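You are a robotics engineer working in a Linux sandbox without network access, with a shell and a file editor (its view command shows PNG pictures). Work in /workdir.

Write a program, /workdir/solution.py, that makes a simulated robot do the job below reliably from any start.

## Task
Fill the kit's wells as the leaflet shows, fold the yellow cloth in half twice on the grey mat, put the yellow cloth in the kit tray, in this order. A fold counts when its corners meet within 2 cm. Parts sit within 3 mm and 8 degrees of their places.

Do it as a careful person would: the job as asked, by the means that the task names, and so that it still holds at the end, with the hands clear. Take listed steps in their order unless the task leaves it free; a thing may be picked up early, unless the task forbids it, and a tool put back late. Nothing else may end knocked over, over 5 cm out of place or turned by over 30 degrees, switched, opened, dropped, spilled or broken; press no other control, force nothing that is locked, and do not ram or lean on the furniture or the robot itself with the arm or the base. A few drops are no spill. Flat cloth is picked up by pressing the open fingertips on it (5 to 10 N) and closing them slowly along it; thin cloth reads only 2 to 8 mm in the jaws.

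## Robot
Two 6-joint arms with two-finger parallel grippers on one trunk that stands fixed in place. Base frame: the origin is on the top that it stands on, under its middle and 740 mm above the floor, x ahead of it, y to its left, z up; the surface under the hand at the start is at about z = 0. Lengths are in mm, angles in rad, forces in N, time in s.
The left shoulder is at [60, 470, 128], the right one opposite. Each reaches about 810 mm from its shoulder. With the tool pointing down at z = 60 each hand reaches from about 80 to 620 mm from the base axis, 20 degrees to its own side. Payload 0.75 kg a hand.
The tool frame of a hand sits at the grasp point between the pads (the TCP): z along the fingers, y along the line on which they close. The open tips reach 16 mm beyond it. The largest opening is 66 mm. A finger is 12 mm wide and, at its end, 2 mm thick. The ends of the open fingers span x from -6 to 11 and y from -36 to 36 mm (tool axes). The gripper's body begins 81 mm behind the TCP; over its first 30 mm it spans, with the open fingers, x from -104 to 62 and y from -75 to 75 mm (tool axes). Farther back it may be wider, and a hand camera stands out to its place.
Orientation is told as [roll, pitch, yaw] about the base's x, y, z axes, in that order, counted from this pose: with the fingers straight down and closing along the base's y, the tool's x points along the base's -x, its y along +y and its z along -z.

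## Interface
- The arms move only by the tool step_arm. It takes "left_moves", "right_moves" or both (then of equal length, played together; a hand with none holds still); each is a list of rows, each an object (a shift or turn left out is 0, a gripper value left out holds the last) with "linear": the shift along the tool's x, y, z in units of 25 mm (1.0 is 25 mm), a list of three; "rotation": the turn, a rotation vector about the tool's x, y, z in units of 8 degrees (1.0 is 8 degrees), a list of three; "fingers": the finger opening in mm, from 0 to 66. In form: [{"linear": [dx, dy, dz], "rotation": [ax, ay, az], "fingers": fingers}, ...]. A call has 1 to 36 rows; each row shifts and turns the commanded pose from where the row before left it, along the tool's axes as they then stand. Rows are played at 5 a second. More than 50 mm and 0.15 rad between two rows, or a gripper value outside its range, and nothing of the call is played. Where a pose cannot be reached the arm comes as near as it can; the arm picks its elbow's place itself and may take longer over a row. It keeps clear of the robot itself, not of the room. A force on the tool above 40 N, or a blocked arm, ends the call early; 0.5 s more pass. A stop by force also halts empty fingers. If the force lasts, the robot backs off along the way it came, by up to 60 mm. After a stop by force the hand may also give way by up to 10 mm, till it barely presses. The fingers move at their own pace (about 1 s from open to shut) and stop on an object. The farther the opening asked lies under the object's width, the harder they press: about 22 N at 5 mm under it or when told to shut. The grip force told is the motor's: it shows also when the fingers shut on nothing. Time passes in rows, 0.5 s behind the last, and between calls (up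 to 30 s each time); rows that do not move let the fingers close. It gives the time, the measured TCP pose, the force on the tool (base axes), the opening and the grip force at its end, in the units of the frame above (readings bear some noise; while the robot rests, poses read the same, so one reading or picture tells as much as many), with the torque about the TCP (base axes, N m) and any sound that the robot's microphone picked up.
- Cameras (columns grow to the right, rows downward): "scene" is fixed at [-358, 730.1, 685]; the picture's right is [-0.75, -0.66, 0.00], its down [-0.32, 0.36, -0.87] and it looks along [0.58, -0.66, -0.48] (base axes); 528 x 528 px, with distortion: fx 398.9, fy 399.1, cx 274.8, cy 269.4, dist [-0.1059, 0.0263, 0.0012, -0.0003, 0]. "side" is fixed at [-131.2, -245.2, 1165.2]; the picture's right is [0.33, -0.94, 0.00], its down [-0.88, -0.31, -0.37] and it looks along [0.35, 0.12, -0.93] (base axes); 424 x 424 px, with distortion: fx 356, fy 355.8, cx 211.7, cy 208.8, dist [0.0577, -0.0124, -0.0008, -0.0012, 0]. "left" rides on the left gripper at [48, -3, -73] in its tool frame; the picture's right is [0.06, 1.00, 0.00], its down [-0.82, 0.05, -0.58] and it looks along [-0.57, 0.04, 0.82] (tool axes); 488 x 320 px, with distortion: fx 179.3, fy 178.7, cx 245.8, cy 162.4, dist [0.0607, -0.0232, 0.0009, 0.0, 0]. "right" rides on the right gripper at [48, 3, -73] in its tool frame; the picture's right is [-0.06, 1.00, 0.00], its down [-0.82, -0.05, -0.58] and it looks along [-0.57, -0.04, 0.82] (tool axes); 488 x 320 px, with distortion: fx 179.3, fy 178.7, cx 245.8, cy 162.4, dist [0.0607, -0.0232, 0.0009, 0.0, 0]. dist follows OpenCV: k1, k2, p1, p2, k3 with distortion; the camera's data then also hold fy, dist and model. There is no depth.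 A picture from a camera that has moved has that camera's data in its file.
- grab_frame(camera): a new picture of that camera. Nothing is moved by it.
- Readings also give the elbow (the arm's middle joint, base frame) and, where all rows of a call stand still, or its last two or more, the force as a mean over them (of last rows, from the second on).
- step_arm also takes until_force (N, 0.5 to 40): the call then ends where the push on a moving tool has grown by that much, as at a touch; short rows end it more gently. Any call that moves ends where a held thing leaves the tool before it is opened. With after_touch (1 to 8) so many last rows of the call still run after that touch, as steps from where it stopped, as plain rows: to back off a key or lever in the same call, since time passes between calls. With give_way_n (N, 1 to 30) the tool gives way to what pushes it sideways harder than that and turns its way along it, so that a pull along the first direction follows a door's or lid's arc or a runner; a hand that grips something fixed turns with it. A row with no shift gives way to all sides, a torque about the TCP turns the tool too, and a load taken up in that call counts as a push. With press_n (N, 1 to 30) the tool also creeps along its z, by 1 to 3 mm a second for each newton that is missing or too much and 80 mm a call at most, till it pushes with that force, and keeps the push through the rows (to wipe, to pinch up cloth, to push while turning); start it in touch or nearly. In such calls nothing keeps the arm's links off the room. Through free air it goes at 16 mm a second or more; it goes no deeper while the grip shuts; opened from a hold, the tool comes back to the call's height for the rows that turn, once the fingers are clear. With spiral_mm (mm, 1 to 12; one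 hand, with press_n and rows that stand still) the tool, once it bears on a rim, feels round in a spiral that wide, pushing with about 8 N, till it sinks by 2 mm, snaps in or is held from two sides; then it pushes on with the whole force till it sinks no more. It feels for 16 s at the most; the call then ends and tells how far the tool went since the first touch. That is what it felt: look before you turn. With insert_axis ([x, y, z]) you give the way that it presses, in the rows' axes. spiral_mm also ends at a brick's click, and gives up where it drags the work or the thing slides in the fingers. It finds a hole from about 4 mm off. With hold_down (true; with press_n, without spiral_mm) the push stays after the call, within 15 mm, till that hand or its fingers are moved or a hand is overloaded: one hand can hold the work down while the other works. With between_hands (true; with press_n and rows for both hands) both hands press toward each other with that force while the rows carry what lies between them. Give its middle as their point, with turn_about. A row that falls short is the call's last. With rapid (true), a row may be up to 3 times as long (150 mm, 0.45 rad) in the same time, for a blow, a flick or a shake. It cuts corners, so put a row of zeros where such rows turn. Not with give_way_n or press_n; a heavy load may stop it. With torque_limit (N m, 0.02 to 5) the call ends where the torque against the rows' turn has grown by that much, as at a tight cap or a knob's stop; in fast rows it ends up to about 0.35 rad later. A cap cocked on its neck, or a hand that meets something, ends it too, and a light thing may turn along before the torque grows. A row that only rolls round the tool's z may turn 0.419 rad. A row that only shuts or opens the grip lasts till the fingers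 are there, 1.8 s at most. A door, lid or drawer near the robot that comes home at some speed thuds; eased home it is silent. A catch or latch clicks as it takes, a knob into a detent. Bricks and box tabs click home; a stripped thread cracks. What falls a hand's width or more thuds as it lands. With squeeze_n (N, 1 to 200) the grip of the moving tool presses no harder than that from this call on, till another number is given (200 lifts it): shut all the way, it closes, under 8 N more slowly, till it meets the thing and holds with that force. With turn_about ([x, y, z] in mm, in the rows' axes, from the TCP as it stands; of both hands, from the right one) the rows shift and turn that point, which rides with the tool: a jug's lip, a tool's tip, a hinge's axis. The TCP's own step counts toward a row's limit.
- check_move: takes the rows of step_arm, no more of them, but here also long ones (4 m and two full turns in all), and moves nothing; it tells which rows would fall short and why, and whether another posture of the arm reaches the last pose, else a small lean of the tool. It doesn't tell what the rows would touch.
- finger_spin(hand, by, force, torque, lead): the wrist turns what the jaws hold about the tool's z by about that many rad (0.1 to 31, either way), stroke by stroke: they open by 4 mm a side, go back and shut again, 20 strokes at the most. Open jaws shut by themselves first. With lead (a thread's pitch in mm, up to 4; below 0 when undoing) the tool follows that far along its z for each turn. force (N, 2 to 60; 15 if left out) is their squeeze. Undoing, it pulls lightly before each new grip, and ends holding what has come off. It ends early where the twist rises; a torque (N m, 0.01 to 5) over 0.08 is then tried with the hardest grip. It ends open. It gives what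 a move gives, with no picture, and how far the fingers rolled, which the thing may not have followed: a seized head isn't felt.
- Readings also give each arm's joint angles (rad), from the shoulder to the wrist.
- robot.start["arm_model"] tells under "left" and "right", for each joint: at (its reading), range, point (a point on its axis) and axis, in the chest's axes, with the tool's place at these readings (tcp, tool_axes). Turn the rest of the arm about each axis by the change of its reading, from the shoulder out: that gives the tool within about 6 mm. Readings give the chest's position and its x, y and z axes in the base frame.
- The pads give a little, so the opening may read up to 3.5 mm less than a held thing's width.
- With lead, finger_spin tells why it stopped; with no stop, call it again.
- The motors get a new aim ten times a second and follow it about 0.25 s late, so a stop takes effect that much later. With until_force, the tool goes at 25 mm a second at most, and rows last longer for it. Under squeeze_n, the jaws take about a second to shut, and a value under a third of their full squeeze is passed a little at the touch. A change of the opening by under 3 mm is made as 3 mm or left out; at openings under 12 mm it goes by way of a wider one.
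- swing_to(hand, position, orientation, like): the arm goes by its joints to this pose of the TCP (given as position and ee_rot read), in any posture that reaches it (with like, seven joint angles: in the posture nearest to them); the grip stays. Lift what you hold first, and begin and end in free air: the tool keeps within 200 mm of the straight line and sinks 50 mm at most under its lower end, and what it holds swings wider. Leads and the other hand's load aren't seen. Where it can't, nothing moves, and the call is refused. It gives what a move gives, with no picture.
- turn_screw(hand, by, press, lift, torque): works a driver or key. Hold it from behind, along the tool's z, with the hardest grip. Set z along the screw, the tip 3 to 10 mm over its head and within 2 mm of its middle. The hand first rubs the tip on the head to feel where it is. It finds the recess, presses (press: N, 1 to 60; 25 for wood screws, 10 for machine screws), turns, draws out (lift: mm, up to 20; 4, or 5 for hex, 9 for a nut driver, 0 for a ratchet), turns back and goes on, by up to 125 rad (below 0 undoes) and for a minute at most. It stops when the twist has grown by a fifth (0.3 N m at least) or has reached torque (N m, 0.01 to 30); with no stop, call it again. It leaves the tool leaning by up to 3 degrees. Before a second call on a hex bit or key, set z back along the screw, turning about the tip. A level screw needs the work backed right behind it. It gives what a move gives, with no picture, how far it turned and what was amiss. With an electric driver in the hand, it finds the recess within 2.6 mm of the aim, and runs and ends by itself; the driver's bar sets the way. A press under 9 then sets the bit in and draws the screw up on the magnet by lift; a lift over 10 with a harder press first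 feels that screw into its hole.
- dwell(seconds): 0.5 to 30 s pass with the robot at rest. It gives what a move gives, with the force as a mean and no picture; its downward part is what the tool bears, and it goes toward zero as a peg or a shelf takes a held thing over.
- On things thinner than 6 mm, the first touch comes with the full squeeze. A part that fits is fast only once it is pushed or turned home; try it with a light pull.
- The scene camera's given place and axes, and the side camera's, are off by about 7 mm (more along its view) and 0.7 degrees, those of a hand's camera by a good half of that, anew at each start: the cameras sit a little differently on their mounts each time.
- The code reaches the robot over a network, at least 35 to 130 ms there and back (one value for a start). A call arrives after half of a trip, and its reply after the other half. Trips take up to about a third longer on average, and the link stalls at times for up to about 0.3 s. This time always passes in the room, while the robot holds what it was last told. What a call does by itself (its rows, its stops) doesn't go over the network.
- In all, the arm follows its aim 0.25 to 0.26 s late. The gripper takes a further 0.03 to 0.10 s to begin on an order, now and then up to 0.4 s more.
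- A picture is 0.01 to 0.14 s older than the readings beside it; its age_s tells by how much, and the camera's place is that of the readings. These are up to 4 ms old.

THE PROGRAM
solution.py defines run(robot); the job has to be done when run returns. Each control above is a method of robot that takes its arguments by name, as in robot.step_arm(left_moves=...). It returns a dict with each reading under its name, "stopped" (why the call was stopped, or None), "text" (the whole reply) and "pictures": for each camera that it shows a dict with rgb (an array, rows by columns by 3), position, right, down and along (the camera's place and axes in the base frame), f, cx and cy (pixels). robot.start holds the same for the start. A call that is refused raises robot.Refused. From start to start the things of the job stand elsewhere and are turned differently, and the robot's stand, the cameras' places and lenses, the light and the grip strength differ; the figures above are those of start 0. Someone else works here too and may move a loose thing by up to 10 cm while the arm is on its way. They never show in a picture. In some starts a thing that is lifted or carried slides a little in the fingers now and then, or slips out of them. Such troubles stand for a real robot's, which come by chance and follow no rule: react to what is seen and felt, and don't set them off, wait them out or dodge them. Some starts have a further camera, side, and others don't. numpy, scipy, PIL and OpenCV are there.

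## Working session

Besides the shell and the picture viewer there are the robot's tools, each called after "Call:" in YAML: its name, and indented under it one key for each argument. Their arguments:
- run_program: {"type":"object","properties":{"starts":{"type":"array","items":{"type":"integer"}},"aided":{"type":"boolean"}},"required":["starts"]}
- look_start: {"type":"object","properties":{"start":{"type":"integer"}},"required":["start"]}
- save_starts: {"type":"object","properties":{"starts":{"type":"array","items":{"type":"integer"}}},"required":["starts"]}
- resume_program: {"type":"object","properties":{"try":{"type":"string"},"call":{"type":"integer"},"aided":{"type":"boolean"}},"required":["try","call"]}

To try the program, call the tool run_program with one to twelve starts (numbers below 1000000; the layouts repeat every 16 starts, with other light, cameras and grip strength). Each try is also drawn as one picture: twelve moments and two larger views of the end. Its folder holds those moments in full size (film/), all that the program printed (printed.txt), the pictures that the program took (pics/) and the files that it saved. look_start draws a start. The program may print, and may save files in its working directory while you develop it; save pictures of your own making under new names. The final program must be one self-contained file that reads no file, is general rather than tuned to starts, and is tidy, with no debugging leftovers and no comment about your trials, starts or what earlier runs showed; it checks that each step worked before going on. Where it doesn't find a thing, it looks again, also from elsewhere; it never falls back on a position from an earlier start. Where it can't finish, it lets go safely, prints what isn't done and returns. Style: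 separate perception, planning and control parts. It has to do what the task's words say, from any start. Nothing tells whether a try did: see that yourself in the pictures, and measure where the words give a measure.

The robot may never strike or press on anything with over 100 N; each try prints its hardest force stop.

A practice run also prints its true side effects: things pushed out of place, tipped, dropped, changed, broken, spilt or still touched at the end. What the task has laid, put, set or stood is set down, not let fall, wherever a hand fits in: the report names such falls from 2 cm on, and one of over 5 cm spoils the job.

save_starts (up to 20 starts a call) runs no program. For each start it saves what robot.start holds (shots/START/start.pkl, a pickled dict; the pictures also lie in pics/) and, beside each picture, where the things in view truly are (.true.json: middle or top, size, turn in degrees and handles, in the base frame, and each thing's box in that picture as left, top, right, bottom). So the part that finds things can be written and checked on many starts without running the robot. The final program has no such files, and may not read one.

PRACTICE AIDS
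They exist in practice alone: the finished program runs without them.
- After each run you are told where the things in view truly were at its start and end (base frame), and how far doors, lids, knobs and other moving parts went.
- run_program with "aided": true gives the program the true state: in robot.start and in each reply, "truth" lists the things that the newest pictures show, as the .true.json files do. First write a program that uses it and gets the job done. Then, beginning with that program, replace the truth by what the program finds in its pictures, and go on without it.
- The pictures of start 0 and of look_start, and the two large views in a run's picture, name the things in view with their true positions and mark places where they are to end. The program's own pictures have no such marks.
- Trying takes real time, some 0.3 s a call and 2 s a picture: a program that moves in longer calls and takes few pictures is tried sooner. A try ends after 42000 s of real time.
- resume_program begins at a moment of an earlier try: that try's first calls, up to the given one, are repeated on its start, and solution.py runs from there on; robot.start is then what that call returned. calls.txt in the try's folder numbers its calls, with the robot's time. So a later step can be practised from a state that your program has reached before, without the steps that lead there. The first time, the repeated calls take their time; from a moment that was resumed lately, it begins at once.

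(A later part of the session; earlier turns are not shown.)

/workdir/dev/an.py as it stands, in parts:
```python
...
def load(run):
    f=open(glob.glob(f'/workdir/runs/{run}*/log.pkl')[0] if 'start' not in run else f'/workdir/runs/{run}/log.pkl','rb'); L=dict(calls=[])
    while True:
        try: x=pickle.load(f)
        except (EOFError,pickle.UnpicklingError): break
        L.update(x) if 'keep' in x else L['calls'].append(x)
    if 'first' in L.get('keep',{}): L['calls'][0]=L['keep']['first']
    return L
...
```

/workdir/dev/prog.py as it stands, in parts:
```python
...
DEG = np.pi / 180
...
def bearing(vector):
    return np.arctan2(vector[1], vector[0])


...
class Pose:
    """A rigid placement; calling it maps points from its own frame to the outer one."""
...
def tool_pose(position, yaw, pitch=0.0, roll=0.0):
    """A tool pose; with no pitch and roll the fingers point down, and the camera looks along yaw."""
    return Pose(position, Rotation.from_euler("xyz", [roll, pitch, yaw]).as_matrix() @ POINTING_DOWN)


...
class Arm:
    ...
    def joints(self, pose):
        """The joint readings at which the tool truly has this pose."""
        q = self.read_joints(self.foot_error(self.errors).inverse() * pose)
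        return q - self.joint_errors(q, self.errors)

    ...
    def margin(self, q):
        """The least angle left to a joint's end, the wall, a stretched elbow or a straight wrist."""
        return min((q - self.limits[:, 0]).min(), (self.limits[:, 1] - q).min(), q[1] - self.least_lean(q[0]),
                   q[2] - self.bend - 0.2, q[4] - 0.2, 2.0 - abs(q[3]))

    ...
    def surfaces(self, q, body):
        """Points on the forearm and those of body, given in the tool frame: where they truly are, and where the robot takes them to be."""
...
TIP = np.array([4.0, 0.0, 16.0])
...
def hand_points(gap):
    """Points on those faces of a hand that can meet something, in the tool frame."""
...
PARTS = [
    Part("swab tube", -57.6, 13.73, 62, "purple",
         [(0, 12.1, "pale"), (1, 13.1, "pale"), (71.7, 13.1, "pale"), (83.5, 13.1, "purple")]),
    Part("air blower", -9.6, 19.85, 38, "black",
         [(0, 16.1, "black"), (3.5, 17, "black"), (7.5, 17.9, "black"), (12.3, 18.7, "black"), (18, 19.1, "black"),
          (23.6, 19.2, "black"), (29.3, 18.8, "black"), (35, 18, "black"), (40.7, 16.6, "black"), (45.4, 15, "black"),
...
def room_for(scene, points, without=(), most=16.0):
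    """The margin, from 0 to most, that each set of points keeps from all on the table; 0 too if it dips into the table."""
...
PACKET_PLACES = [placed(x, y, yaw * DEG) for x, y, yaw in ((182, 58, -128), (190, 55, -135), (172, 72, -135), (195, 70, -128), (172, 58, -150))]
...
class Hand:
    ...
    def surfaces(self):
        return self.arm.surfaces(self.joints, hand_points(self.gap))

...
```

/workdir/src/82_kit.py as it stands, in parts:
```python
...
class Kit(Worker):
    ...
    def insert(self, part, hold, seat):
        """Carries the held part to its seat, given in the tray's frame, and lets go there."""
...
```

```bash
cd /workdir; ls old; grep -n -i -A14 "def smooth" old/04[01]/55_cloth_plans.py | cut -c1-220 | head -50; for f in runs/04[01]_start*/log.txt; do grep -E "RESULT (second|smooth|stow)|LOOK shift" $f | sed -E 's/\| seen.*//; s/^/'$(basename $(dirname $f) | cut -c10-)' /' | cut -c1-150; done | grep -B1 -E "smooth" | head -70
```

```text
032
033
034
035
037
038
039
040
041
042
45_scoop.py
55_scoop.py
84_scoop.py
old/040/55_cloth_plans.py:415:    def smoothings(self, outline):
old/040/55_cloth_plans.py-416-        """Moves that draw the packet a little way over the mat, so that its layers even out and tucked corners open."""
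old/040/55_cloth_plans.py-417-        place = gate_of(self.scene) * Pose([-55, -10, 0])
old/040/55_cloth_plans.py-418-        way = [Stop(place([x, 0, z]), -place.R[:, 0], 12 * DEG, level=z < 20) for x, z in ((-20, 28), (0, 10))]
old/040/55_cloth_plans.py-419-        return self.clasps("smooth", outline, way, place(BEHIND_FOLD))
old/040/55_cloth_plans.py-420-
old/040/55_cloth_plans.py-421-    def stows(self, outline):
old/040/55_cloth_plans.py-422-        """Moves that draw the packet over the rim into the tray's bay."""
old/040/55_cloth_plans.py-423-        gate, tray = gate_of(self.scene), self.scene.tray
old/040/55_cloth_plans.py-424-        way = [Stop(gate([x, 0, z]), -gate.R[:, 0]) for x, z in ((-25, 53), (40, 58))]
old/040/55_cloth_plans.py-425-        way += [Stop(tray(point), tray.R @ heading(turn * DEG), level=point[2] < 40) for point, turn in
old/040/55_cloth_plans.py-426-                (((-42, 55, 58), 75), ((-38, -10, 48), 90), ((-34, -42, 30), 90), ((-32, -62, TRAY_FLOOR + 10), 90))]
old/040/55_cloth_plans.py-427-        return self.clasps("stow", outline, way, at_height(tray(-32 * X), 0))
old/040/55_cloth_plans.py-428-
old/040/55_cloth_plans.py-429-
--
old/041/55_cloth_plans.py:421:    def smoothings(self, outline):
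old/041/55_cloth_plans.py-422-        """Moves that lift the packet's fold and lay it down a little farther on, so that its layers even out and tucked corners open."""
old/041/55_cloth_plans.py-423-        place = gate_of(self.scene) * Pose([-55, -10, 0])
old/041/55_cloth_plans.py-424-        way = [Stop(place([x, 0, z]), -place.R[:, 0], 12 * DEG, level=z < 20) for x, z in ((-48, SMOOTHING_HEIGHT), (-14, 26), (0, 10))]
old/041/55_cloth_plans.py-425-        return self.clasps("smooth", outline, way, place(BEHIND_FOLD))
old/041/55_cloth_plans.py-426-
old/041/55_cloth_plans.py-427-    def stows(self, outline):
old/041/55_cloth_plans.py-428-        """Moves that draw the packet over the rim into the tray's bay."""
old/041/55_cloth_plans.py-429-        gate, tray = gate_of(self.scene), self.scene.tray
old/041/55_cloth_plans.py-430-        way = [Stop(gate([x, 0, z]), -gate.R[:, 0]) for x, z in ((-25, 53), (40, 58))]
old/041/55_cloth_plans.py-431-        way += [Stop(tray(point), tray.R @ heading(turn * DEG), level=point[2] < 40) for point, turn in
old/041/55_cloth_plans.py-432-                (((-42, 55, 58), 75), ((-38, -10, 48), 90), ((-34, -42, 30), 90), ((-32, -62, TRAY_FLOOR + 10), 90))]
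old/041/55_cloth_plans.py-433-        return self.clasps("stow", outline, way, at_height(tray(-32 * X), 0))
old/041/55_cloth_plans.py-434-
old/041/55_cloth_plans.py-435-
151 [278 395s] RESULT second fold pairs [5, 7, 9, 12, 14, 16] C [[-106, -85, 1], [-120, -76, 3], [-119, -80, 5], [-114, -86, 6]] 24.0 
151 [313 426s] RESULT smooth pairs [4, 14, 16, 18, 31, 33] C [[-124, -67, 1], [-137, -58, 4], [-135, -61, 6], [-108, -75, 6]] 32.0 
--
151 [532 718s] RESULT second fold pairs [3, 5, 7, 10, 15, 16] C [[-96, -106, 1], [-104, -104, 6], [-110, -101, 6], [-108, -100, 8]] 20.0 
151 [571 754s] RESULT smooth pairs [2, 5, 7, 11, 16, 17] C [[-121, -78, 1], [-129, -73, 6], [-134, -68, 6], [-132, -69, 7]] 16.0 
--
154 [371 519s] RESULT second fold pairs [4, 6, 6, 8, 8, 8] C [[-107, -92, 7], [-107, -90, 1], [-113, -90, 2], [-114, -88, 5]] 19.0 
154 [408 554s] RESULT smooth pairs [6, 7, 9, 18, 23, 25] C [[-113, -75, 2], [-128, -66, 1], [-135, -66, 1], [-134, -62, 6]] 21.0 
--
155 [239 330s] RESULT second fold pairs [5, 5, 5, 11, 11, 15] C [[-109, -95, 6], [-100, -96, 1], [-110, -96, 1], [-114, -93, 4]] 16.0 
155 [276 363s] RESULT smooth pairs [6, 10, 15, 20, 29, 34] C [[-105, -88, 3], [-120, -75, 1], [-130, -73, 1], [-134, -70, 4]] 19.0 
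--
156 [512 756s] RESULT second fold pairs [4, 7, 7, 14, 16, 20] C [[-107, -94, 5], [-92, -92, 1], [-106, -94, 1], [-112, -90, 2]] 18.0 
156 [551 791s] RESULT smooth pairs [3, 6, 6, 13, 13, 17] C [[-131, -73, 5], [-119, -73, 1], [-131, -73, 2], [-135, -68, 3]] 17.0 
--
157 [281 403s] RESULT second fold pairs [4, 6, 8, 12, 13, 16] C [[-94, -101, 1], [-106, -99, 4], [-109, -101, 6], [-103, -98, 9]] 18.0 
157 [317 436s] RESULT smooth pairs [4, 5, 7, 12, 13, 16] C [[-123, -72, 1], [-134, -66, 4], [-137, -67, 6], [-131, -66, 8]] 16.0 
158 [283 395s] RESULT second fold pairs [3, 7, 8, 17, 18, 20] C [[-114, -86, 9], [-100, -92, 1], [-117, -87, 2], [-117, -84, 8]] 17.0 
158 [319 429s] RESULT smooth pairs [5, 7, 9, 17, 18, 20] C [[-128, -71, 10], [-114, -76, 1], [-131, -72, 2], [-131, -68, 8]] 15.0 
--
159 [283 426s] RESULT second fold pairs [4, 5, 6, 8, 10, 11] C [[-110, -90, 10], [-106, -86, 1], [-111, -88, 2], [-113, -88, 8]] 13.0 
159 [322 463s] RESULT smooth pairs [4, 5, 6, 8, 10, 10] C [[-128, -75, 10], [-124, -71, 1], [-129, -73, 2], [-131, -73, 8]] 14.0 
--
159 [623 906s] RESULT second fold pairs [5, 7, 8, 13, 13, 17] C [[-109, -84, 8], [-98, -87, 1], [-111, -86, 1], [-114, -84, 4]] 18.0 
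159 [660 942s] RESULT smooth pairs [4, 7, 8, 11, 12, 14] C [[-130, -66, 8], [-122, -71, 1], [-133, -69, 1], [-136, -66, 4]] 17.0 
--
160 [270 390s] RESULT second fold pairs [5, 7, 8, 9, 10, 14] C [[-106, -92, 1], [-112, -87, 4], [-119, -90, 6], [-113, -90, 8]] 16.0 
160 [307 425s] RESULT smooth pairs [4, 5, 6, 10, 12, 15] C [[-121, -74, 1], [-129, -69, 4], [-134, -70, 6], [-129, -71, 8]] 15.0 
160 [642 923s] RESULT second fold pairs [5, 5, 9, 11, 11, 13] C [[-92, -93, 1], [-103, -91, 1], [-105, -95, 2], [-102, -99, 4]] 17.0 
160 [677 957s] RESULT smooth pairs [4, 5, 10, 10, 10, 11] C [[-121, -71, 1], [-132, -68, 1], [-131, -72, 2], [-130, -76, 4]] 16.0 
--
161 [305 428s] RESULT second fold pairs [5, 7, 8, 9, 14, 16] C [[-104, -98, 5], [-91, -94, 1], [-100, -93, 1], [-107, -98, 1]] 27.0 
161 [342 462s] RESULT smooth pairs [4, 6, 7, 9, 10, 13] C [[-134, -65, 7], [-126, -64, 1], [-135, -62, 1], [-138, -64, 3]] 17.0 
162 [354 490s] RESULT second fold pairs [4, 6, 9, 12, 12, 14] C [[-110, -96, 6], [-102, -89, 1], [-114, -90, 1], [-115, -93, 3]] 17.0 
162 [389 521s] RESULT smooth pairs [4, 5, 8, 10, 11, 12] C [[-130, -75, 7], [-122, -71, 1], [-133, -71, 1], [-134, -73, 4]] 15.0 
--
162 [660 916s] RESULT second fold pairs [4, 8, 9, 12, 13, 17] C [[-100, -103, 8], [-91, -108, 1], [-105, -105, 2], [-108, -104, 4]] 21.0 
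162 [698 950s] RESULT smooth pairs [5, 13, 17, 17, 30, 34] C [[-101, -92, 5], [-115, -82, 1], [-128, -79, 2], [-131, -76, 4]] 18.0 
163 [270 397s] RESULT second fold pairs [8, 11, 13, 18, 18, 24] C [[-92, -106, 9], [-94, -83, 1], [-100, -92, 2], [-102, -98, 7]] 29.0 
163 [316 450s] RESULT smooth pairs [7, 10, 12, 16, 17, 23] C [[-108, -86, 9], [-110, -64, 1], [-116, -72, 3], [-116, -78, 6]] 31.0 
--
164 [229 344s] RESULT second fold pairs [4, 8, 9, 15, 15, 17] C [[-103, -98, 8], [-108, -85, 1], [-115, -87, 2], [-115, -88, 6]] 26.0 
164 [306 439s] RESULT smooth pairs [6, 6, 8, 23, 27, 28] C [[-116, -75, 6], [-131, -58, 1], [-137, -57, 1], [-136, -57, 7]] 22.0 
--
165 [322 446s] RESULT second fold pairs [3, 6, 7, 11, 15, 16] C [[-106, -92, 6], [-91, -93, 1], [-102, -90, 1], [-107, -93, 4]] 20.0 
165 [355 479s] RESULT smooth pairs [4, 4, 4, 11, 11, 14] C [[-132, -68, 6], [-123, -73, 1], [-134, -69, 2], [-136, -68, 5]] 14.0 
--
166 [279 417s] RESULT second fold pairs [2, 7, 7, 19, 19, 25] C [[-97, -94, 1], [-114, -89, 6], [-119, -84, 5], [-113, -87, 7]] 32.0 
166 [357 519s] RESULT smooth pairs [6, 9, 13, 15, 17, 21] C [[-124, -75, 1], [-135, -66, 7], [-137, -60, 7], [-122, -68, 7]] 34.0 
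166 [547 828s] RESULT second fold pairs [5, 6, 8, 9, 9, 10] C [[-105, -94, 1], [-112, -91, 4], [-114, -94, 7], [-105, -92, 7]] 23.0 
166 [627 924s] RESULT smooth pairs [4, 9, 10, 12, 17, 18] C [[-127, -65, 1], [-134, -61, 5], [-135, -63, 8], [-117, -64, 7]] 29.0 
--
167 [286 427s] RESULT second fold pairs [4, 10, 11, 16, 19, 19] C [[-108, -92, 11], [-93, -96, 1], [-108, -92, 1], [-108, -96, 11]] 19.0 
167 [321 464s] RESULT smooth pairs [9, 10, 12, 15, 16, 16] C [[-127, -76, 12], [-122, -77, 1], [-136, -71, 1], [-135, -75, 10]] 25.0 
167 [573 886s] RESULT second fold pairs [2, 5, 6, 10, 11, 12] C [[-119, -87, 12], [-112, -83, 4], [-121, -83, 8], [-122, -84, 10]] 19.0 
167 [601 916s] RESULT smooth pairs [2, 5, 6, 9, 11, 11] C [[-136, -69, 12], [-128, -67, 5], [-137, -65, 8], [-138, -65, 10]] 19.0 
--
168 [278 428s] RESULT second fold pairs [5, 5, 6, 7, 9, 10] C [[-108, -89, 10], [-107, -91, 1], [-112, -89, 1], [-111, -91, 6]] 13.0 
168 [308 462s] RESULT smooth pairs [5, 5, 6, 7, 8, 8] C [[-128, -75, 9], [-127, -76, 1], [-131, -74, 1], [-132, -77, 6]] 14.0 
168 [502 789s] RESULT second fold pairs [1, 3, 4, 12, 13, 14] C [[-104, -104, 5], [-91, -103, 1], [-102, -106, 2], [-104, -104, 4]] 18.0 
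168 [535 826s] RESULT smooth pairs [2, 3, 5, 10, 11, 12] C [[-126, -83, 6], [-115, -84, 1], [-125, -86, 2], [-126, -84, 4]] 16.0 
--
169 [356 537s] RESULT second fold pairs [7, 25, 25, 27, 32, 32] C [[-90, -92, 1], [-87, -69, 9], [-110, -88, 16], [-108, -89, 22]] 22.0 
169 [392 577s] RESULT smooth pairs [7, 25, 26, 27, 30, 30] C [[-119, -73, 1], [-110, -50, 10], [-134, -65, 19], [-130, -66, 25]] 25.0 
170 [306 462s] RESULT second fold pairs [5, 5, 5, 11, 13, 16] C [[-105, -96, 6], [-94, -100, 1], [-105, -98, 1], [-109, -97, 3]] 20.0 
170 [337 498s] RESULT smooth pairs [4, 7, 8, 10, 11, 13] C [[-130, -75, 7], [-124, -81, 1], [-135, -79, 2], [-136, -76, 4]] 12.0 
170 [508 814s] RESULT second fold pairs [5, 5, 6, 14, 14, 18] C [[-104, -96, 5], [-90, -99, 1], [-105, -98, 1], [-108, -95, 2]] 22.0 
170 [542 852s] RESULT smooth pairs [4, 6, 6, 11, 14, 16] C [[-131, -69, 6], [-122, -73, 1], [-135, -71, 2], [-136, -67, 3]] 16.0 
--
173 [369 557s] RESULT second fold pairs [5, 5, 7, 12, 16, 16] C [[-103, -103, 6], [-92, -105, 1], [-108, -101, 1], [-108, -105, 4]] 17.0 
```

```bash
cd /workdir; cat dev/dryjob.py; cat dev/mock.py | head -80; sed -n 1,60p src/82_kit.py
```

```text
"""dryjob.py START: solution.py under its harness on the mock, with made-up outlines"""
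import sys,os,json,glob; sys.path.insert(0,'/workdir/dev')
N=int(sys.argv[1]); os.makedirs(f'/tmp/dry_start{N}',exist_ok=True); os.chdir(f'/tmp/dry_start{N}')
from mock import *
k=N%16; arms,sc=pickle.load(open('/workdir/dev/scenes.pkl','rb'))[2]; sc.parts={p:sc.tray*p.well for p in PARTS}; sc.seated=list(PARTS)
start=pickle.load(open(f'/workdir/shots/2/start.pkl','rb'))
start['truth']=[t for f in glob.glob(f'/workdir/shots/2/pics/*.true.json') for t in (lambda j: j if isinstance(j,list) else j.get('things',j.get('truth')))(json.load(open(f)))]
sq=ClothPlanner(arms,sc).square; flat=outline_of(sq*Pose([-25,-20,0])*placed(0,0,.3),148,148)
strip=outline_of(STRIP_PLACES[0]*Pose(-54*X),74,148); packet=outline_of(PACKET_PLACES[0]*Pose(-60*X),72,74)
heap=outline_of(sq*Pose([-75,-70,0]),70,70); after=dict(pull=flat,peel=outline_of(placed(297,304,80*DEG),148,76),shift=outline_of(placed(230,140,64*DEG),148,76),smooth=outline_of(gate_of(sc)*Pose([-115,-10,0]),74,74),stow=outline_of(sc.tray*Pose(-32*X),74,74)); after.update({'first fold':strip,'second fold':packet})
def survey(d):
    for n,h in d.hands.items(): h.arm=d.arms[n]=arms[n]
    d.move(PARKS); return sc,heap
last=[heap]; make0=Cloth.make
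def make(c,m): make0(c,m); last[0]=after.get(m.kind,flat)
Cloth.make=make; P.survey=survey; Kit.fill=Kit.check_tray=lambda k: None; P.Outline=lambda *a: copy.copy(last[0])
g={}; exec(open('/workdir/solution.py').read(),g); g['run'](Mock(start))
print(''.join(l[:170].rstrip()+'\n' for l in open('log.txt') if not any(w in l for w in ('touch','PULL','pinched'))))
"""kinematic stand-in for the robot, to find exceptions without a sim"""
import sys,pickle,copy; sys.path.insert(0,'/workdir/dev')
import numpy as np
import prog as P
from prog import *
class Mock:
    class Refused(Exception): pass
    def __init__(s,start):
        s.start=start; s.t=0; s.pose={}; s.gap={}; s.mount={}
        for n in ('left','right'):
            r,p,y=start[n+'_ee_rot']; s.pose[n]=tool_pose(start[n+'_position'],y,p,r); s.gap[n]=66.; s.mount[n]=s.pose[n].inverse()*View(start['pictures'][n]).read_pose
    def reply(s):
        d=dict(time=s.t,stopped=None,text='')
        for n,p in s.pose.items():
            d.update({n+'_position':p.p.tolist(),n+'_ee_rot':Rotation.from_matrix(p.R@POINTING_DOWN).as_euler('xyz').tolist(),n+'_finger_gap':max(s.gap[n],5.),n+'_wrist_force':[0,0,0],n+'_gripper_force':30*(s.gap[n]<5)})
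        return d
    def step_arm(s,**kw):
        for n in s.pose:
            rows=kw.get(n+'_moves',[]); assert len(rows)<=36
            for row in rows:
                l,a=np.array(row.get('linear',[0,0,0.]))*25,np.array(row.get('rotation',[0,0,0.]))*8*DEG; assert norm(l)<=50 and norm(a)<=.15
                s.pose[n]=s.pose[n]*Pose(l,rotation(a)); s.gap[n]=row.get('fingers',s.gap[n])
        s.t+=.5+.2*max(len(kw.get(n+'_moves',[])) for n in s.pose); return s.reply()
    def swing_to(s,hand,position,orientation): s.pose[hand]=tool_pose(position,*orientation[::-1]); return s.reply()
    def dwell(s,seconds): return s.reply()
    def grab_frame(s,camera):
        pic=dict(s.start['pictures'][camera])
        if camera in s.pose:
            c=s.pose[camera]*s.mount[camera]; pic.update(position=c.p.tolist(),right=c.R[:,0].tolist(),down=c.R[:,1].tolist(),along=c.R[:,2].tolist())
        return dict(s.reply(),pictures={camera:pic})
def outline_of(pose,hx,hy):
    o=Outline.__new__(Outline); o.origin=at_height(pose.p,1.5)-[400,400,0]; tips=pose([[-hx,-hy,0],[hx,-hy,0],[hx,hy,0],[-hx,hy,0]])
    o.mask=cv2.fillPoly(np.zeros((800,800),np.uint8),[np.int32(np.rint((tips-o.origin)[:,:2]))],1); c=cv2.findContours(o.mask,cv2.RETR_EXTERNAL,cv2.CHAIN_APPROX_NONE)[0][0]
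    o.area=cv2.contourArea(c); o.centre=pose.p; o.points=o.origin*[1,1,0]+o.evened(c[::-1,0]); o.sure=np.ones(len(o.points),bool); o.has_moved=lambda v: False
    return o


# ======================================================================================
# The job: filling the wells
# ======================================================================================

class Kit(Worker):
    """Puts the parts into their wells with the right hand."""

    def __init__(self, driver, scene):
        super().__init__(driver, scene, "right")

    def fill(self):
        self.driver.move({"left": PARKS["left"]})
        for part in PARTS:
            if part not in self.scene.parts:
                self.find(part, [])
        for part in PARTS:
            self.put_in(part)
        self.travel(PARKS["right"], FULL_GAP)

    def put_in(self, part):
        for _ in range(7):
            grasp, seat = plan_transfer(self.hand.arm, self.scene, part)
            hold = self.pick(part, grasp)
            if hold:
                origin, grasp = self.scene.parts[part], self.hand.goal
                try:
                    self.insert(part, hold, self.scene.tray.inverse() * seat)
                    self.scene.seated.append(part)
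                    return
                except Hindered as reason:
                    LOG("HINDERED", part.name, reason, self.hand.gap)
                    if self.hand.holds:
                        self.put_back(part, grasp)
                        self.scene.parts[part] = origin
            self.find(part, [at_height(self.scene.parts.pop(part).p, 0)])
        raise Unfinished(f"the {part.name} doesn't go into its well")

    def find(self, part, likely):
        """Looks for a part at the likely spots, then all over the table."""
        self.load = np.zeros((0, 3))
        self.move(Pose(at_height(self.hand.goal.p, max(self.hand.goal.p[2], 140)), self.hand.goal.R), speed=120)
        views = []
        for spots in filter(len, (likely, SEARCH_SPOTS[:2], SEARCH_SPOTS[2:])):
            views += self.look_round(spots, FULL_GAP)
            pose = search_part(views, part, self.scene)
            LOG("again", part.name, pose and pose.p)
            if pose:
                self.scene.parts[part] = pose
                return self.check_tray()
        raise Unfinished(f"the {part.name} isn't found standing anywhere")

    def check_tray(self):
        """Looks whether the tray is where it was, and else finds it anew."""
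        self.travel(PARKS["right"], FULL_GAP)
        views, known = [self.driver.look("right")], self.scene.tray
        tray = fit_tray([without_parts(views[0], self.scene)], known)
        if tray and norm(tray.p - known.p) < 4:
            return
```

```bash
cd /workdir; cat src/50_paths.py; grep -n "def tool_pose" -A8 src/10_geometry.py; grep -n "def hand_points" -B12 -A22 src/10_geometry.py
```

```text
# ======================================================================================
# Planning: paths
# ======================================================================================

def between(arm, start, end):
    """A function that gives the poses on the straight way from start (0) to end (1), and the turn on it.

    The tool spins about its own axis the way round that the wrist allows.
    """
    swing = np.cross(start.R[:, 2], end.R[:, 2])
    swing = unit(swing) * np.arctan2(norm(swing), start.R[:, 2] @ end.R[:, 2])
    spin = rotation_vector((rotation(swing) @ start.R).T @ end.R)[2]
    first, last = arm.joints(start), arm.joints(end)
    allowed = (last[5] - first[5]) - (last[0] - first[0])
    spin += 2 * np.pi * np.round((allowed - spin) / (2 * np.pi))

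    def pose(share):
        return Pose(start.p + share * (end.p - start.p), rotation(share * swing) @ start.R @ rotation(share * spin * Z))
    return pose, np.hypot(norm(swing), spin)


def nearest_on_path(poses, point):
    """The pose on the lines through these poses that lies nearest to a point."""
    options = []
    for start, end in zip(poses, poses[1:]):
        line = end.p - start.p
        share = np.clip((point - start.p) @ line / max(line @ line, 1e-9), 0, 1)
        options.append(Pose(start.p + share * line, start.R @ rotation(share * rotation_vector(start.R.T @ end.R))))
    return min(options, key=lambda pose: norm(pose.p - point))


def joint_paths(arms, routes, speed):
    """Joint angles for each row of routes that are passed together, leg by leg, easing in and out."""
    count = max(len(route) for route in routes.values())
    routes = {name: route + route[-1:] * (count - len(route)) for name, route in routes.items()}
    legs, rows = [], []
    for index in range(count - 1):
        ways = {name: between(arms[name], *route[index:index + 2]) for name, route in routes.items()}
        length = max(norm(route[index + 1].p - route[index].p) for route in routes.values())
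        legs.append({name: way[0] for name, way in ways.items()})
        rows.append(max(length / min(speed / 5, 42), max(way[1] for way in ways.values()) / 0.12, 1e-6))
    ends = np.r_[0, np.cumsum(rows)]
    pace = np.ones(int(np.ceil(ends[-1])) + (ends[-1] > 1))
    pace[[0, -1]] = 0.5
    paths = {name: [] for name in routes}
    for time in np.cumsum(pace) / pace.sum() * ends[-1]:
        index = min(np.searchsorted(ends, time) - 1, count - 2)
        for name, path in paths.items():
            path.append(arms[name].joints(legs[index][name]((time - ends[index]) / rows[index])))
    return paths


# ======================================================================================
# Planning: keeping clear of things
# ======================================================================================

# The robot's own mast and arm feet: x, y, radius and height.
ROBOT_FOOTPRINTS = [(0, 0, 51, 42), (0, 0, 45, 120), (-18, 0, 38, 600), (60, 470, 108, 18), (60, -470, 108, 18),
                    (60, 470, 80, 200), (60, -470, 80, 200)]


def round_things(scene, points, margin, without):
    """Upright cylinders, as x, y, radius and height, that make up the robot and the parts within a margin of the points."""
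    discs = list(ROBOT_FOOTPRINTS)
    for part, pose in scene.parts.items():
        if part not in without:
            lean = norm(pose.R[:2, 2])
            for z in np.linspace(part.height, 0, 9):
                radius = max(part.radius_at(z - 8 * (z > 8)), 5)
                discs.append((*pose(z * Z)[:2], radius, pose(z * Z)[2] + lean * radius))
    discs = np.array(discs, float)
    outside = np.maximum(points.min(0)[:2] - discs[:, :2], discs[:, :2] - points.max(0)[:2]).max(1)
    return discs[(outside < discs[:, 2] + margin) & (points[:, 2].min() < discs[:, 3] + margin)]


def needed_lift(scene, points, margin, without=()):
    """How far each set of points has to rise to keep a margin from all on the table."""
    flat = points.reshape(-1, 3)
    top = np.full(len(flat), -float(margin))
    if scene.tray not in without:
        on_tray = (abs(scene.tray.inverse()(flat)[:, :2]) < TRAY_RIM[:2] + margin).all(1)
        top[on_tray] = TRAY_RIM[2]
    x, y, _ = abs(scene.leaflet.inverse()(flat)).T - (margin + 4)
    top = np.maximum(top, np.where((y < LEAFLET_HALF[1]) & (x < LEAFLET_HALF[0]), LEAFLET_HEIGHT * (1 - np.maximum(x, 0) / LEAFLET_HALF[0]), -margin))
    for x, y, radius, height in round_things(scene, flat, margin, without):
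        near = (flat[:, 0] - x) ** 2 + (flat[:, 1] - y) ** 2 < (radius + margin) ** 2
        top[near] = np.maximum(top[near], height)
    return np.maximum(top + margin - flat[:, 2], 0).reshape(points.shape[:-1]).max(-1)


def room_for(scene, points, without=(), most=16.0):
    """The margin, from 0 to most, that each set of points keeps from all on the table; 0 too if it dips into the table."""
    flat = points.reshape(-1, 3)
    z = flat[:, 2]
    room = np.where(z < 0, 0, most)
    if scene.tray not in without:
        x, y, _ = local = scene.tray.inverse()(flat).T
        in_bay = np.min([TRAY_INSIDE[0] + x, FOAM_FRONT - x, TRAY_INSIDE[1] - abs(y)], 0) * (z > TRAY_FLOOR)
        room = np.minimum(room, np.maximum((abs(local.T) - TRAY_RIM).max(1), in_bay))
    x, y, _ = abs(scene.leaflet.inverse()(flat)).T - 4
    slope = LEAFLET_HEIGHT / LEAFLET_HALF[0]
    room = np.minimum(room, np.max([y - LEAFLET_HALF[1], z - LEAFLET_HEIGHT, (z - LEAFLET_HEIGHT + slope * x) / np.hypot(1, slope)], 0))
    for x, y, radius, height in round_things(scene, flat, most, without):
        room = np.minimum(room, np.maximum(np.hypot(flat[:, 0] - x, flat[:, 1] - y) - radius, z - height))
    return np.maximum(room, 0).reshape(points.shape[:-1]).min(-1)


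def room_beside(other, surfaces, most=16.0):
    """The same for the margin of each of an arm's surfaces from the other arm's, both as they are and as the robot takes them."""
    distances = [cKDTree(other[kind]).query(surfaces[..., kind, :, :], distance_upper_bound=most + 15)[0].min(-1) for kind in (0, 1)]
    return np.clip(np.min(distances, 0) - 14, 0, most)


def route_over(arm, scene, start, end, body, margin, without=(), via=None):
    """Poses from above start to above end, as low as the points of body, in the tool frame, can pass."""
    way, turn = between(arm, start, end)
    shares = np.linspace(0, 1, 3 + int(max(norm(end.p - start.p), 100 * turn) / 15))
    bend = np.zeros(3) if via is None else via
    poses = [way(share).shifted(np.sin(np.pi * share) * bend) for share in shares]
    lifts = needed_lift(scene, np.array([pose(body) for pose in poses]), margin, without)
    heights = np.array([pose.p[2] for pose in poses]) + lifts
    apart = np.maximum(abs(np.arange(len(poses))[:, None] - np.arange(len(poses))) - 2, 0)
    heights = (heights - 18 * apart).max(1)
    return [Pose(at_height(pose.p, z), pose.R) for pose, z in zip(poses, heights)]


def lowest_route(arm, scene, start, end, body, margin, without=()):
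    """Of the straight route and some bent ones within reach, the one that stays lowest."""
    aside = unit(np.cross(end.p - start.p, Z))
    routes = [route_over(arm, scene, start, end, body, margin, without, bend * aside) for bend in (0, 25, -25, 50, -50, 85, -85)]

    def cost(route):
        points = np.array([pose.p for pose in route])
        beyond_reach = min(arm.margin(arm.joints(pose)) for pose in route) < 0
        return 1e3 * beyond_reach + points[:, 2].max() + points[:, 2].mean() + 0.1 * norm(np.diff(points, axis=0)).sum()
    return min(routes, key=cost)


def swing_rows(arm, postures):
    """Joint angles for each row of a swing that takes the joints evenly from each posture to the next."""
    rows = []
    for start, end in zip(postures, postures[1:]):
        poses = [arm.read_pose(q) for q in np.linspace(start, end, 13)]
        steps = [first.inverse() * second for first, second in zip(poses, poses[1:])]
        count = 12 * max(max(norm(step.p) / 42, norm(rotation_vector(step.R)) / 0.12) for step in steps)
        rows += list(np.linspace(start, end, int(count) + 2)[1:])
    return rows


def free_swing(arm, scene, start, end, body, other):
    """The rows of a swing from one posture to another, by way of higher and drawn-back poses if room needs that."""
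    def retreat(q, rise, back, ahead):
        pose = arm.true_pose(q)
        return arm.within_reach(arm.joints(pose.shifted(rise * Z + ahead * X + back * unit((arm.shoulder - pose.p) * [1, 1, 0]))))

    def room(rows):
        surfaces = np.array([arm.surfaces(q, body) for q in rows])
        return np.min([room_for(scene, surfaces[:, 0]), room_beside(other, surfaces), surfaces[:, 0, :, 2].min(1) - 30], 0).min()

    enough, best = min(room([start, end]), 14) - 1, (-np.inf, None)
    for first, last in sorted(itertools.product([(0, 0, 0), (70, 0, 0), (70, 90, 0), (160, 0, 0), (160, 160, 0), (60, 40, 120)], repeat=2), key=np.sum):
        rows = swing_rows(arm, [start] + [retreat(q, *way) for q, way in ((start, first), (end, last)) if any(way)] + [end])
        best = max(best, (room(rows), rows), key=lambda option: option[0])
        if best[0] >= enough:
            break
    if best[0] < min(enough, 3):
        raise Hindered("there is no clear way for a hand")
    return best[1]


# ======================================================================================
# Planning: grasps
# ======================================================================================

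YAWS = np.arange(-180, 180, 15) * DEG


def open_gap(part):
    return min(2 * part.radius_at(part.grip_height) + 20, FULL_GAP)


def release_gap(part):
    return max(2 * part.radius_at(part.grip_height), 2 * part.radii[-1]) + 9


def merits(arm, scene, poses, gap, without):
    """How good each tool pose is, by its room and by the arm's ease there and above it; very low if impossible."""
    room = room_for(scene, np.array([pose(hand_points(gap)) for pose in poses]), without)
    joints = np.array([arm.joints(pose) for pose in poses])
    ease = np.array([min(arm.margin(q), arm.margin(arm.joints(pose.shifted(70 * Z)))) for q, pose in zip(joints, poses)])
    return room + 12 * np.minimum(ease, 0.35) - 1e3 * ((room < 2) | (ease < 0.03)), joints


def plan_transfer(arm, scene, part):
    """The best tool pose to grasp a standing part with, and the part's pose in its well that goes with it."""
    standing, best = scene.parts[part], (-500, None, None)
    for pitch in np.array([0, -12, 12, -25, -38, -50]) * DEG:
        grasps = [tool_pose(standing(part.grip_height * Z), yaw, pitch) * Pose(-PAD) for yaw in YAWS]
        seats = [scene.tray * part.well * placed(0, 0, yaw) for yaw in YAWS]
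        hold = tool_pose(part.grip_height * Z, 0, pitch) * Pose(-PAD)
        picking, from_joints = merits(arm, scene, grasps, open_gap(part), [part])
        placing, to_joints = merits(arm, scene, [seat * hold for seat in seats], release_gap(part), [part, scene.tray])
        merit = picking[:, None] + placing - 2 * abs(from_joints[:, 5:] - to_joints[:, 5]) - 10 * abs(pitch) - 0.5 * abs(to_joints[:, 5])
        pick, place = np.unravel_index(merit.argmax(), merit.shape)
        if merit[pick, place] > best[0]:
            best = merit[pick, place], grasps[pick], seats[place]
    if best[1] is None:
        raise Unfinished(f"the hand can't get at the {part.name}")
    return best[1:]


# Spots from which views take in all the table that the right hand works on.
SEARCH_SPOTS = np.array([(380, -380, 0), (320, -60, 0), (150, -220, 0), (260, 120, 0), (330, -540, 0), (520, -330, 0)], float)


def lookouts(arm, spot):
    """Two tool poses from which the hand's camera sees a spot of the table from different sides."""
    outward, chosen = bearing(spot - arm.shoulder), []
    for turn in (-35 * DEG, 35 * DEG):
        options = [tool_pose(at_height(spot - back * heading(outward + turn * share), 215), outward + turn * share, pitch * DEG)
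                   for back, pitch, share in ((30, 5, 1), (-40, 18, 1), (-110, 32, 1), (90, -10, 1), (160, -25, 0.6), (260, -35, 0.3))]
        chosen += [pose for pose in options if arm.margin(arm.joints(pose)) > 0.08 and norm((pose.p - arm.shoulder)[:2]) > 200][:1]
    return chosen
110:def tool_pose(position, yaw, pitch=0.0, roll=0.0):
111-    """A tool pose; with no pitch and roll the fingers point down, and the camera looks along yaw."""
112-    return Pose(position, Rotation.from_euler("xyz", [roll, pitch, yaw]).as_matrix() @ POINTING_DOWN)
113-
114-
115-def robust_fit(residuals, start, prior, spread, scale, rounds=5):
116-    """Gauss-Newton fit that plays down residuals beyond scale; prior and spread hold each unknown."""
117-    x = np.array(start, float)
118-    for _ in range(rounds):
230-TRAY_RIM = np.array([133.4, 127.8, 30.4])
231-TRAY_FOOT = np.array([130.2, 126.1, 5.0])
232-TRAY_INSIDE = np.array([129.2, 123.5])
233-TRAY_FLOOR = 4.0
234-FOAM_FRONT, FOAM_TOP = 65.7, 28.5
235-WELLS_X = 100.5
236-MAT_HALF = np.array([310.0, 460.0, 0.0])
237-LEAFLET_HALF = np.array([96.5, 210.0, 0.0])
238-LEAFLET_HEIGHT = 265.0
239-CLOTH_SIDE = 300.0
240-
241-
242:def hand_points(gap):
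243-    """Points on those faces of a hand that can meet something, in the tool frame."""
244-    sections = np.array(FINGER_SECTIONS[::-1], float)
245-    fingers = []
246-    for z in (16, 7, -2, -11, -21, -32, -44, -57):
247-        low, high, thick = (np.interp(z, sections[:, 0], column) for column in sections.T[1:])
248-        sides = gap / 2 + np.linspace(0, thick, 2 + int(thick / 13))
249-        fingers.append(grid(np.linspace(low, high, 2 + int((high - low) / 13)), np.r_[sides, -sides], [z]))
250-    wrist = [48 * heading(np.arange(12) * np.pi / 6) + z * Z for z in (-125, -160, -195, -230)]
251-    return np.concatenate(fingers + wrist + [grid(np.linspace(-22, 28, 5), np.linspace(-78, 78, 13), [-72]),
252-                                             grid([40, 52, 64], [-18, -6, 6, 18], [-68]),
253-                                             grid(np.linspace(-112, -36, 7), np.linspace(-33, 33, 6), [-85]),
254-                                             grid([-112, 66], [-30, 0, 30], [-115, -145])])
```

```bash
cd /workdir; cat > /tmp/tilt.py <<'E'
import sys; sys.path.insert(0,'/workdir/dev')
from mock import *
np.set_printoptions(precision=0,suppress=True,linewidth=200)
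S=pickle.load(open('/workdir/dev/scenes.pkl','rb'))
for k in (2,8):
    arms,sc=S[k]; sc.parts={p:sc.tray*p.well for p in PARTS}
    pl=PACKET_PLACES[0]
    for name,y in (('left',-54),('right',59)):
        for x,z in ((-48,25),(-30,11),(-15,10),(0,9)):
            row=[]
            for tilt in (0,10,20,25,30,35,40):
                best=(0,0,0)
                for side in (1,-1):
                    for pitch in (0,-7,7,-14,14):
                        p=tool_pose(pl([x,y,z]),bearing(-side*pl.R[:,0])-np.pi/2,pitch*DEG,side*tilt*DEG)*Pose(-TIP); q=arms[name].joints(p)
                        out=(p.R[:,0]@pl.R[:,1])*np.sign(y)  # camera side outward if >0
                        if out<0 and arms[name].margin(q)>.04: best=max(best,(round(float(room_for(sc,np.maximum(arms[name].surfaces(q,hand_points(18))[0],[-1e9,-1e9,0])[None])[0])),-abs(pitch),pitch))
                row.append((best[0],best[2]))
            print(k,name,x,row)
E
python3 /tmp/tilt.py; grep -h "MOVE second fold" runs/042_start17[5-9]/log.txt | cut -c1-330; sed -n 60,168p src/82_kit.py
```

```text
2 left -48 [(16, 0), (16, 0), (16, 0), (16, 0), (16, 0), (16, 0), (16, -7)]
2 left -30 [(16, 0), (16, 0), (16, 0), (16, 0), (16, 0), (16, -7), (16, -14)]
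2 left -15 [(16, 0), (16, 0), (16, 0), (16, 0), (16, -7), (16, -14), (14, -14)]
2 left 0 [(16, 0), (16, 0), (16, 0), (16, -14), (9, -14), (5, -14), (2, -14)]
2 right -48 [(16, 0), (16, 0), (16, 0), (16, 0), (16, 0), (16, 0), (16, 0)]
2 right -30 [(16, 0), (16, 0), (16, 0), (16, 0), (16, 0), (16, 0), (16, 0)]
2 right -15 [(16, 0), (16, 0), (16, 0), (16, 0), (16, 0), (16, 0), (16, 0)]
2 right 0 [(16, 0), (16, 0), (16, 0), (16, 0), (16, 0), (13, -14), (10, -14)]
8 left -48 [(16, 0), (16, 0), (16, 0), (16, 0), (16, 0), (16, 0), (16, -7)]
8 left -30 [(16, 0), (16, 0), (16, 0), (16, 0), (16, 0), (16, -7), (16, -14)]
8 left -15 [(16, 0), (16, 0), (16, 0), (16, 0), (16, -7), (16, -14), (14, -14)]
8 left 0 [(16, 0), (16, 0), (16, 0), (16, -14), (9, -14), (5, -14), (2, -14)]
8 right -48 [(16, 0), (16, 0), (16, 0), (16, 0), (16, 0), (16, 0), (16, 0)]
8 right -30 [(16, 0), (16, 0), (16, 0), (16, 0), (16, 0), (16, 0), (16, 0)]
8 right -15 [(16, 0), (16, 0), (16, 0), (16, 0), (16, 0), (16, 0), (16, -7)]
8 right 0 [(16, 0), (16, 0), (16, 0), (16, 0), (16, 0), (13, -14), (9, -14)]
[275 414s] MOVE second fold -84 {'left': (array([160.2, 148. ,   0.1]), array([   0.,    0., -100.]), array([   0.,    0., -100.])), 'right': (array([252.3,  80.3,   1.9]), array([-29.,  21., -93.]), array([-28.,  22., -93.]))}
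[223 338s] MOVE second fold -81 {'left': (array([160.4, 147.9,   0.1]), array([   0.,    0., -100.]), array([   0.,    0., -100.])), 'right': (array([253.9,  80.4,   1.9]), array([-29.,  21., -93.]), array([-28.,  22., -93.]))}
[224 336s] MOVE second fold -87 {'left': (array([160.2, 148.7,   0.1]), array([   0.,    0., -100.]), array([   0.,    0., -100.])), 'right': (array([251.9,  81.2,   2.4]), array([-38.,  28., -88.]), array([-28.,  22., -93.]))}
[262 385s] MOVE second fold -92 {'left': (array([157.5, 150.2,   0.7]), array([ 10.,  -7., -99.]), array([   0.,    0., -100.])), 'right': (array([249.9,  80.9,   1.3]), array([-19.,  15., -97.]), array([-28.,  22., -93.]))}
[219 306s] MOVE second fold -82 {'left': (array([155.9, 150.2,   0.1]), array([   0.,    0., -100.]), array([   0.,    0., -100.])), 'right': (array([249.3,  80.4,   1.9]), array([-29.,  21., -93.]), array([-28.,  22., -93.]))}
[404 608s] MOVE second fold -83 {'left': (array([159.6, 148. ,   0.1]), array([   0.,    0., -100.]), array([   0.,    0., -100.])), 'right': (array([252.9,  80.3,   1.9]), array([-29.,  21., -93.]), array([-28.,  22., -93.]))}
            return
        self.driver.swing(self.scene, "left", PARKS["left"], FULL_GAP)
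        for spots in ([known.p], SEARCH_SPOTS[:3], SEARCH_SPOTS[3:]):
            views += self.look_round(spots, FULL_GAP)
            guess = find_tray(views)
            tray = fit_tray(sorted(views, key=lambda view: norm(view.pose.p - guess.p))[:3], guess, spread=15)
            if tray:
                self.scene.set_tray(tray)
                return self.travel(PARKS["right"], FULL_GAP)
        raise Unfinished("the tray can't be found")

    def aim_at(self, part, grasp):
        """Looks at the part, and gives the grasp moved to where it stands; None if it is gone."""
        pose = fit_resting_part([self.driver.look("right")], part, self.scene.parts[part])
        if pose is None:
            return None
        shift, self.scene.parts[part] = pose.p - self.scene.parts[part].p, pose
        LOG("aim", part.name, shift)
        return grasp.shifted(shift)

    def pick(self, part, grasp):
        """Grasps a standing part; gives its pose in the tool frame, or None."""
        self.travel(grasp.shifted((part.height - part.grip_height + 20) * Z), open_gap(part))
        grasp = self.aim_at(part, grasp)
        if grasp is None:
            return None
        self.driver.settle({"right": grasp.shifted((self.hand.goal.p[2] - grasp.p[2]) * Z)}, tolerance=2.5)
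        if self.move(grasp, speed=70):
            return None
        grasp = self.aim_at(part, grasp)
        if grasp is None:
            return None
        self.driver.settle({"right": grasp}, tolerance=1.1)
        hold = self.hand.pose.inverse() * Pose(self.scene.parts[part].p, rotation(grasp.facing * Z))
        self.driver.grip({"right": 0})
        LOG("gripped", self.hand.gap, hold(part.grip_height * Z))
        if abs(self.hand.gap + 3 - 2 * part.radius_at(part.grip_height)) > 9:
            self.driver.grip({"right": open_gap(part)})
            return None
        return hold.shifted(-hold(part.grip_height * Z)[1] * Y)

    def put_back(self, part, grasp):
        """Stands the held part where it was taken, feeling for the table since it may have slid in the fingers."""
        slide = (part.height - part.grip_height) * Z
        if norm((self.hand.goal.p - grasp.p)[:2]) > 25:
            self.load = np.r_[self.load, self.load - slide @ grasp.R]
            self.travel(grasp.shifted(slide), without=[part])
        for _ in range(2):
            self.move(grasp, speed=22, until_force=6)
        self.driver.grip({"right": open_gap(part)})

    def insert(self, part, hold, seat):
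        """Carries the held part to its seat, given in the tray's frame, and lets go there."""
        scene, hand = self.scene, self.hand
        above = seat.shifted((FOAM_TOP + 13 - TRAY_FLOOR) * Z)
        lookout = above.shifted(-66 * X * (part.mark == "black"))
        self.load = hold(part.rings(np.linspace(0, part.height, 6)))
        route = lowest_route(hand.arm, scene, hand.goal.shifted(8 * Z), scene.tray * above * hold.inverse(),
                             np.r_[hand_points(hand.gap), self.load], 10, [part])
        stopped = self.move(route[0], speed=60) or self.move(route[1:] + [scene.tray * lookout * hold.inverse()], speed=130)
        for _ in range(8):
            scene.parts[part] = hand.pose * hold
            if stopped not in (None, OUT_OF_REACH) or not hand.holds:
                raise Hindered("the part has slipped or met something")
            hold = self.line_up(part, hold, above)
            self.lower(scene.tray * seat * hold.inverse())
            foot = (scene.tray * seat).inverse()((hand.pose * hold).p)
            LOG("down", foot, hand.force, hand.gap)
            if foot[2] < 11:
                return self.release(part, scene.tray * seat)
            stopped = self.move([scene.tray * pose * hold.inverse() for pose in (above, lookout)], speed=40)
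        raise Hindered("the part jams")

    def line_up(self, part, hold, above):
        """Measures the held part and the tray, and sets the part's foot over its well; gives how it is held."""
        view = self.driver.look("right")
        seen = fit_held_part(view, part, self.hand.pose, hold)
        if seen is None:
            raise Hindered("the part isn't seen in the fingers")
        LOG("held", seen.p - hold.p, rotation_vector(seen.R @ hold.R.T) / DEG, self.hand.gap)
        self.scene.parts[part] = self.hand.pose * seen
        tray = fit_tray([without_parts(view, self.scene)], self.scene.tray)
        if tray is None:
            raise Hindered("the tray isn't where it was")
        self.scene.set_tray(tray)
        goal = tray * above * seen.inverse()
        if norm(goal.p - self.hand.pose.p) > 4:
            self.move(goal, speed=70)
        self.driver.settle({"right": goal}, seen.p, 1.2, 2)
        LOG("lined", self.hand.pose(seen.p) - goal(seen.p))
        return seen

    def lower(self, seated):
        """Lowers the held part into its well, in steps that are each aimed anew till it is at the rim."""
        rim = FOAM_TOP - TRAY_FLOOR
        for height in (rim + 8, rim + 4):
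            self.hand.accept()
            self.move(seated.shifted(height * Z), speed=20)
        self.hand.accept()
        self.move([seated.shifted((rim + 1) * Z), seated.shifted(-6 * Z)], speed=22, until_force=5)

    def release(self, part, seat):
        """Lets go of a part in its well, and looks whether it stands there."""
        self.driver.grip({"right": release_gap(part)})
        self.load = np.zeros((0, 3))
        self.scene.parts[part] = seat
        self.move(self.hand.goal.shifted((part.height - part.grip_height + 22) * Z), speed=100)
        if not (is_seen_at([self.driver.look("right")], part, seat) or is_seen_at(self.look_round([at_height(seat.p, 0)], FULL_GAP), part, seat)):
            raise Hindered("the part isn't seen in its well")
```

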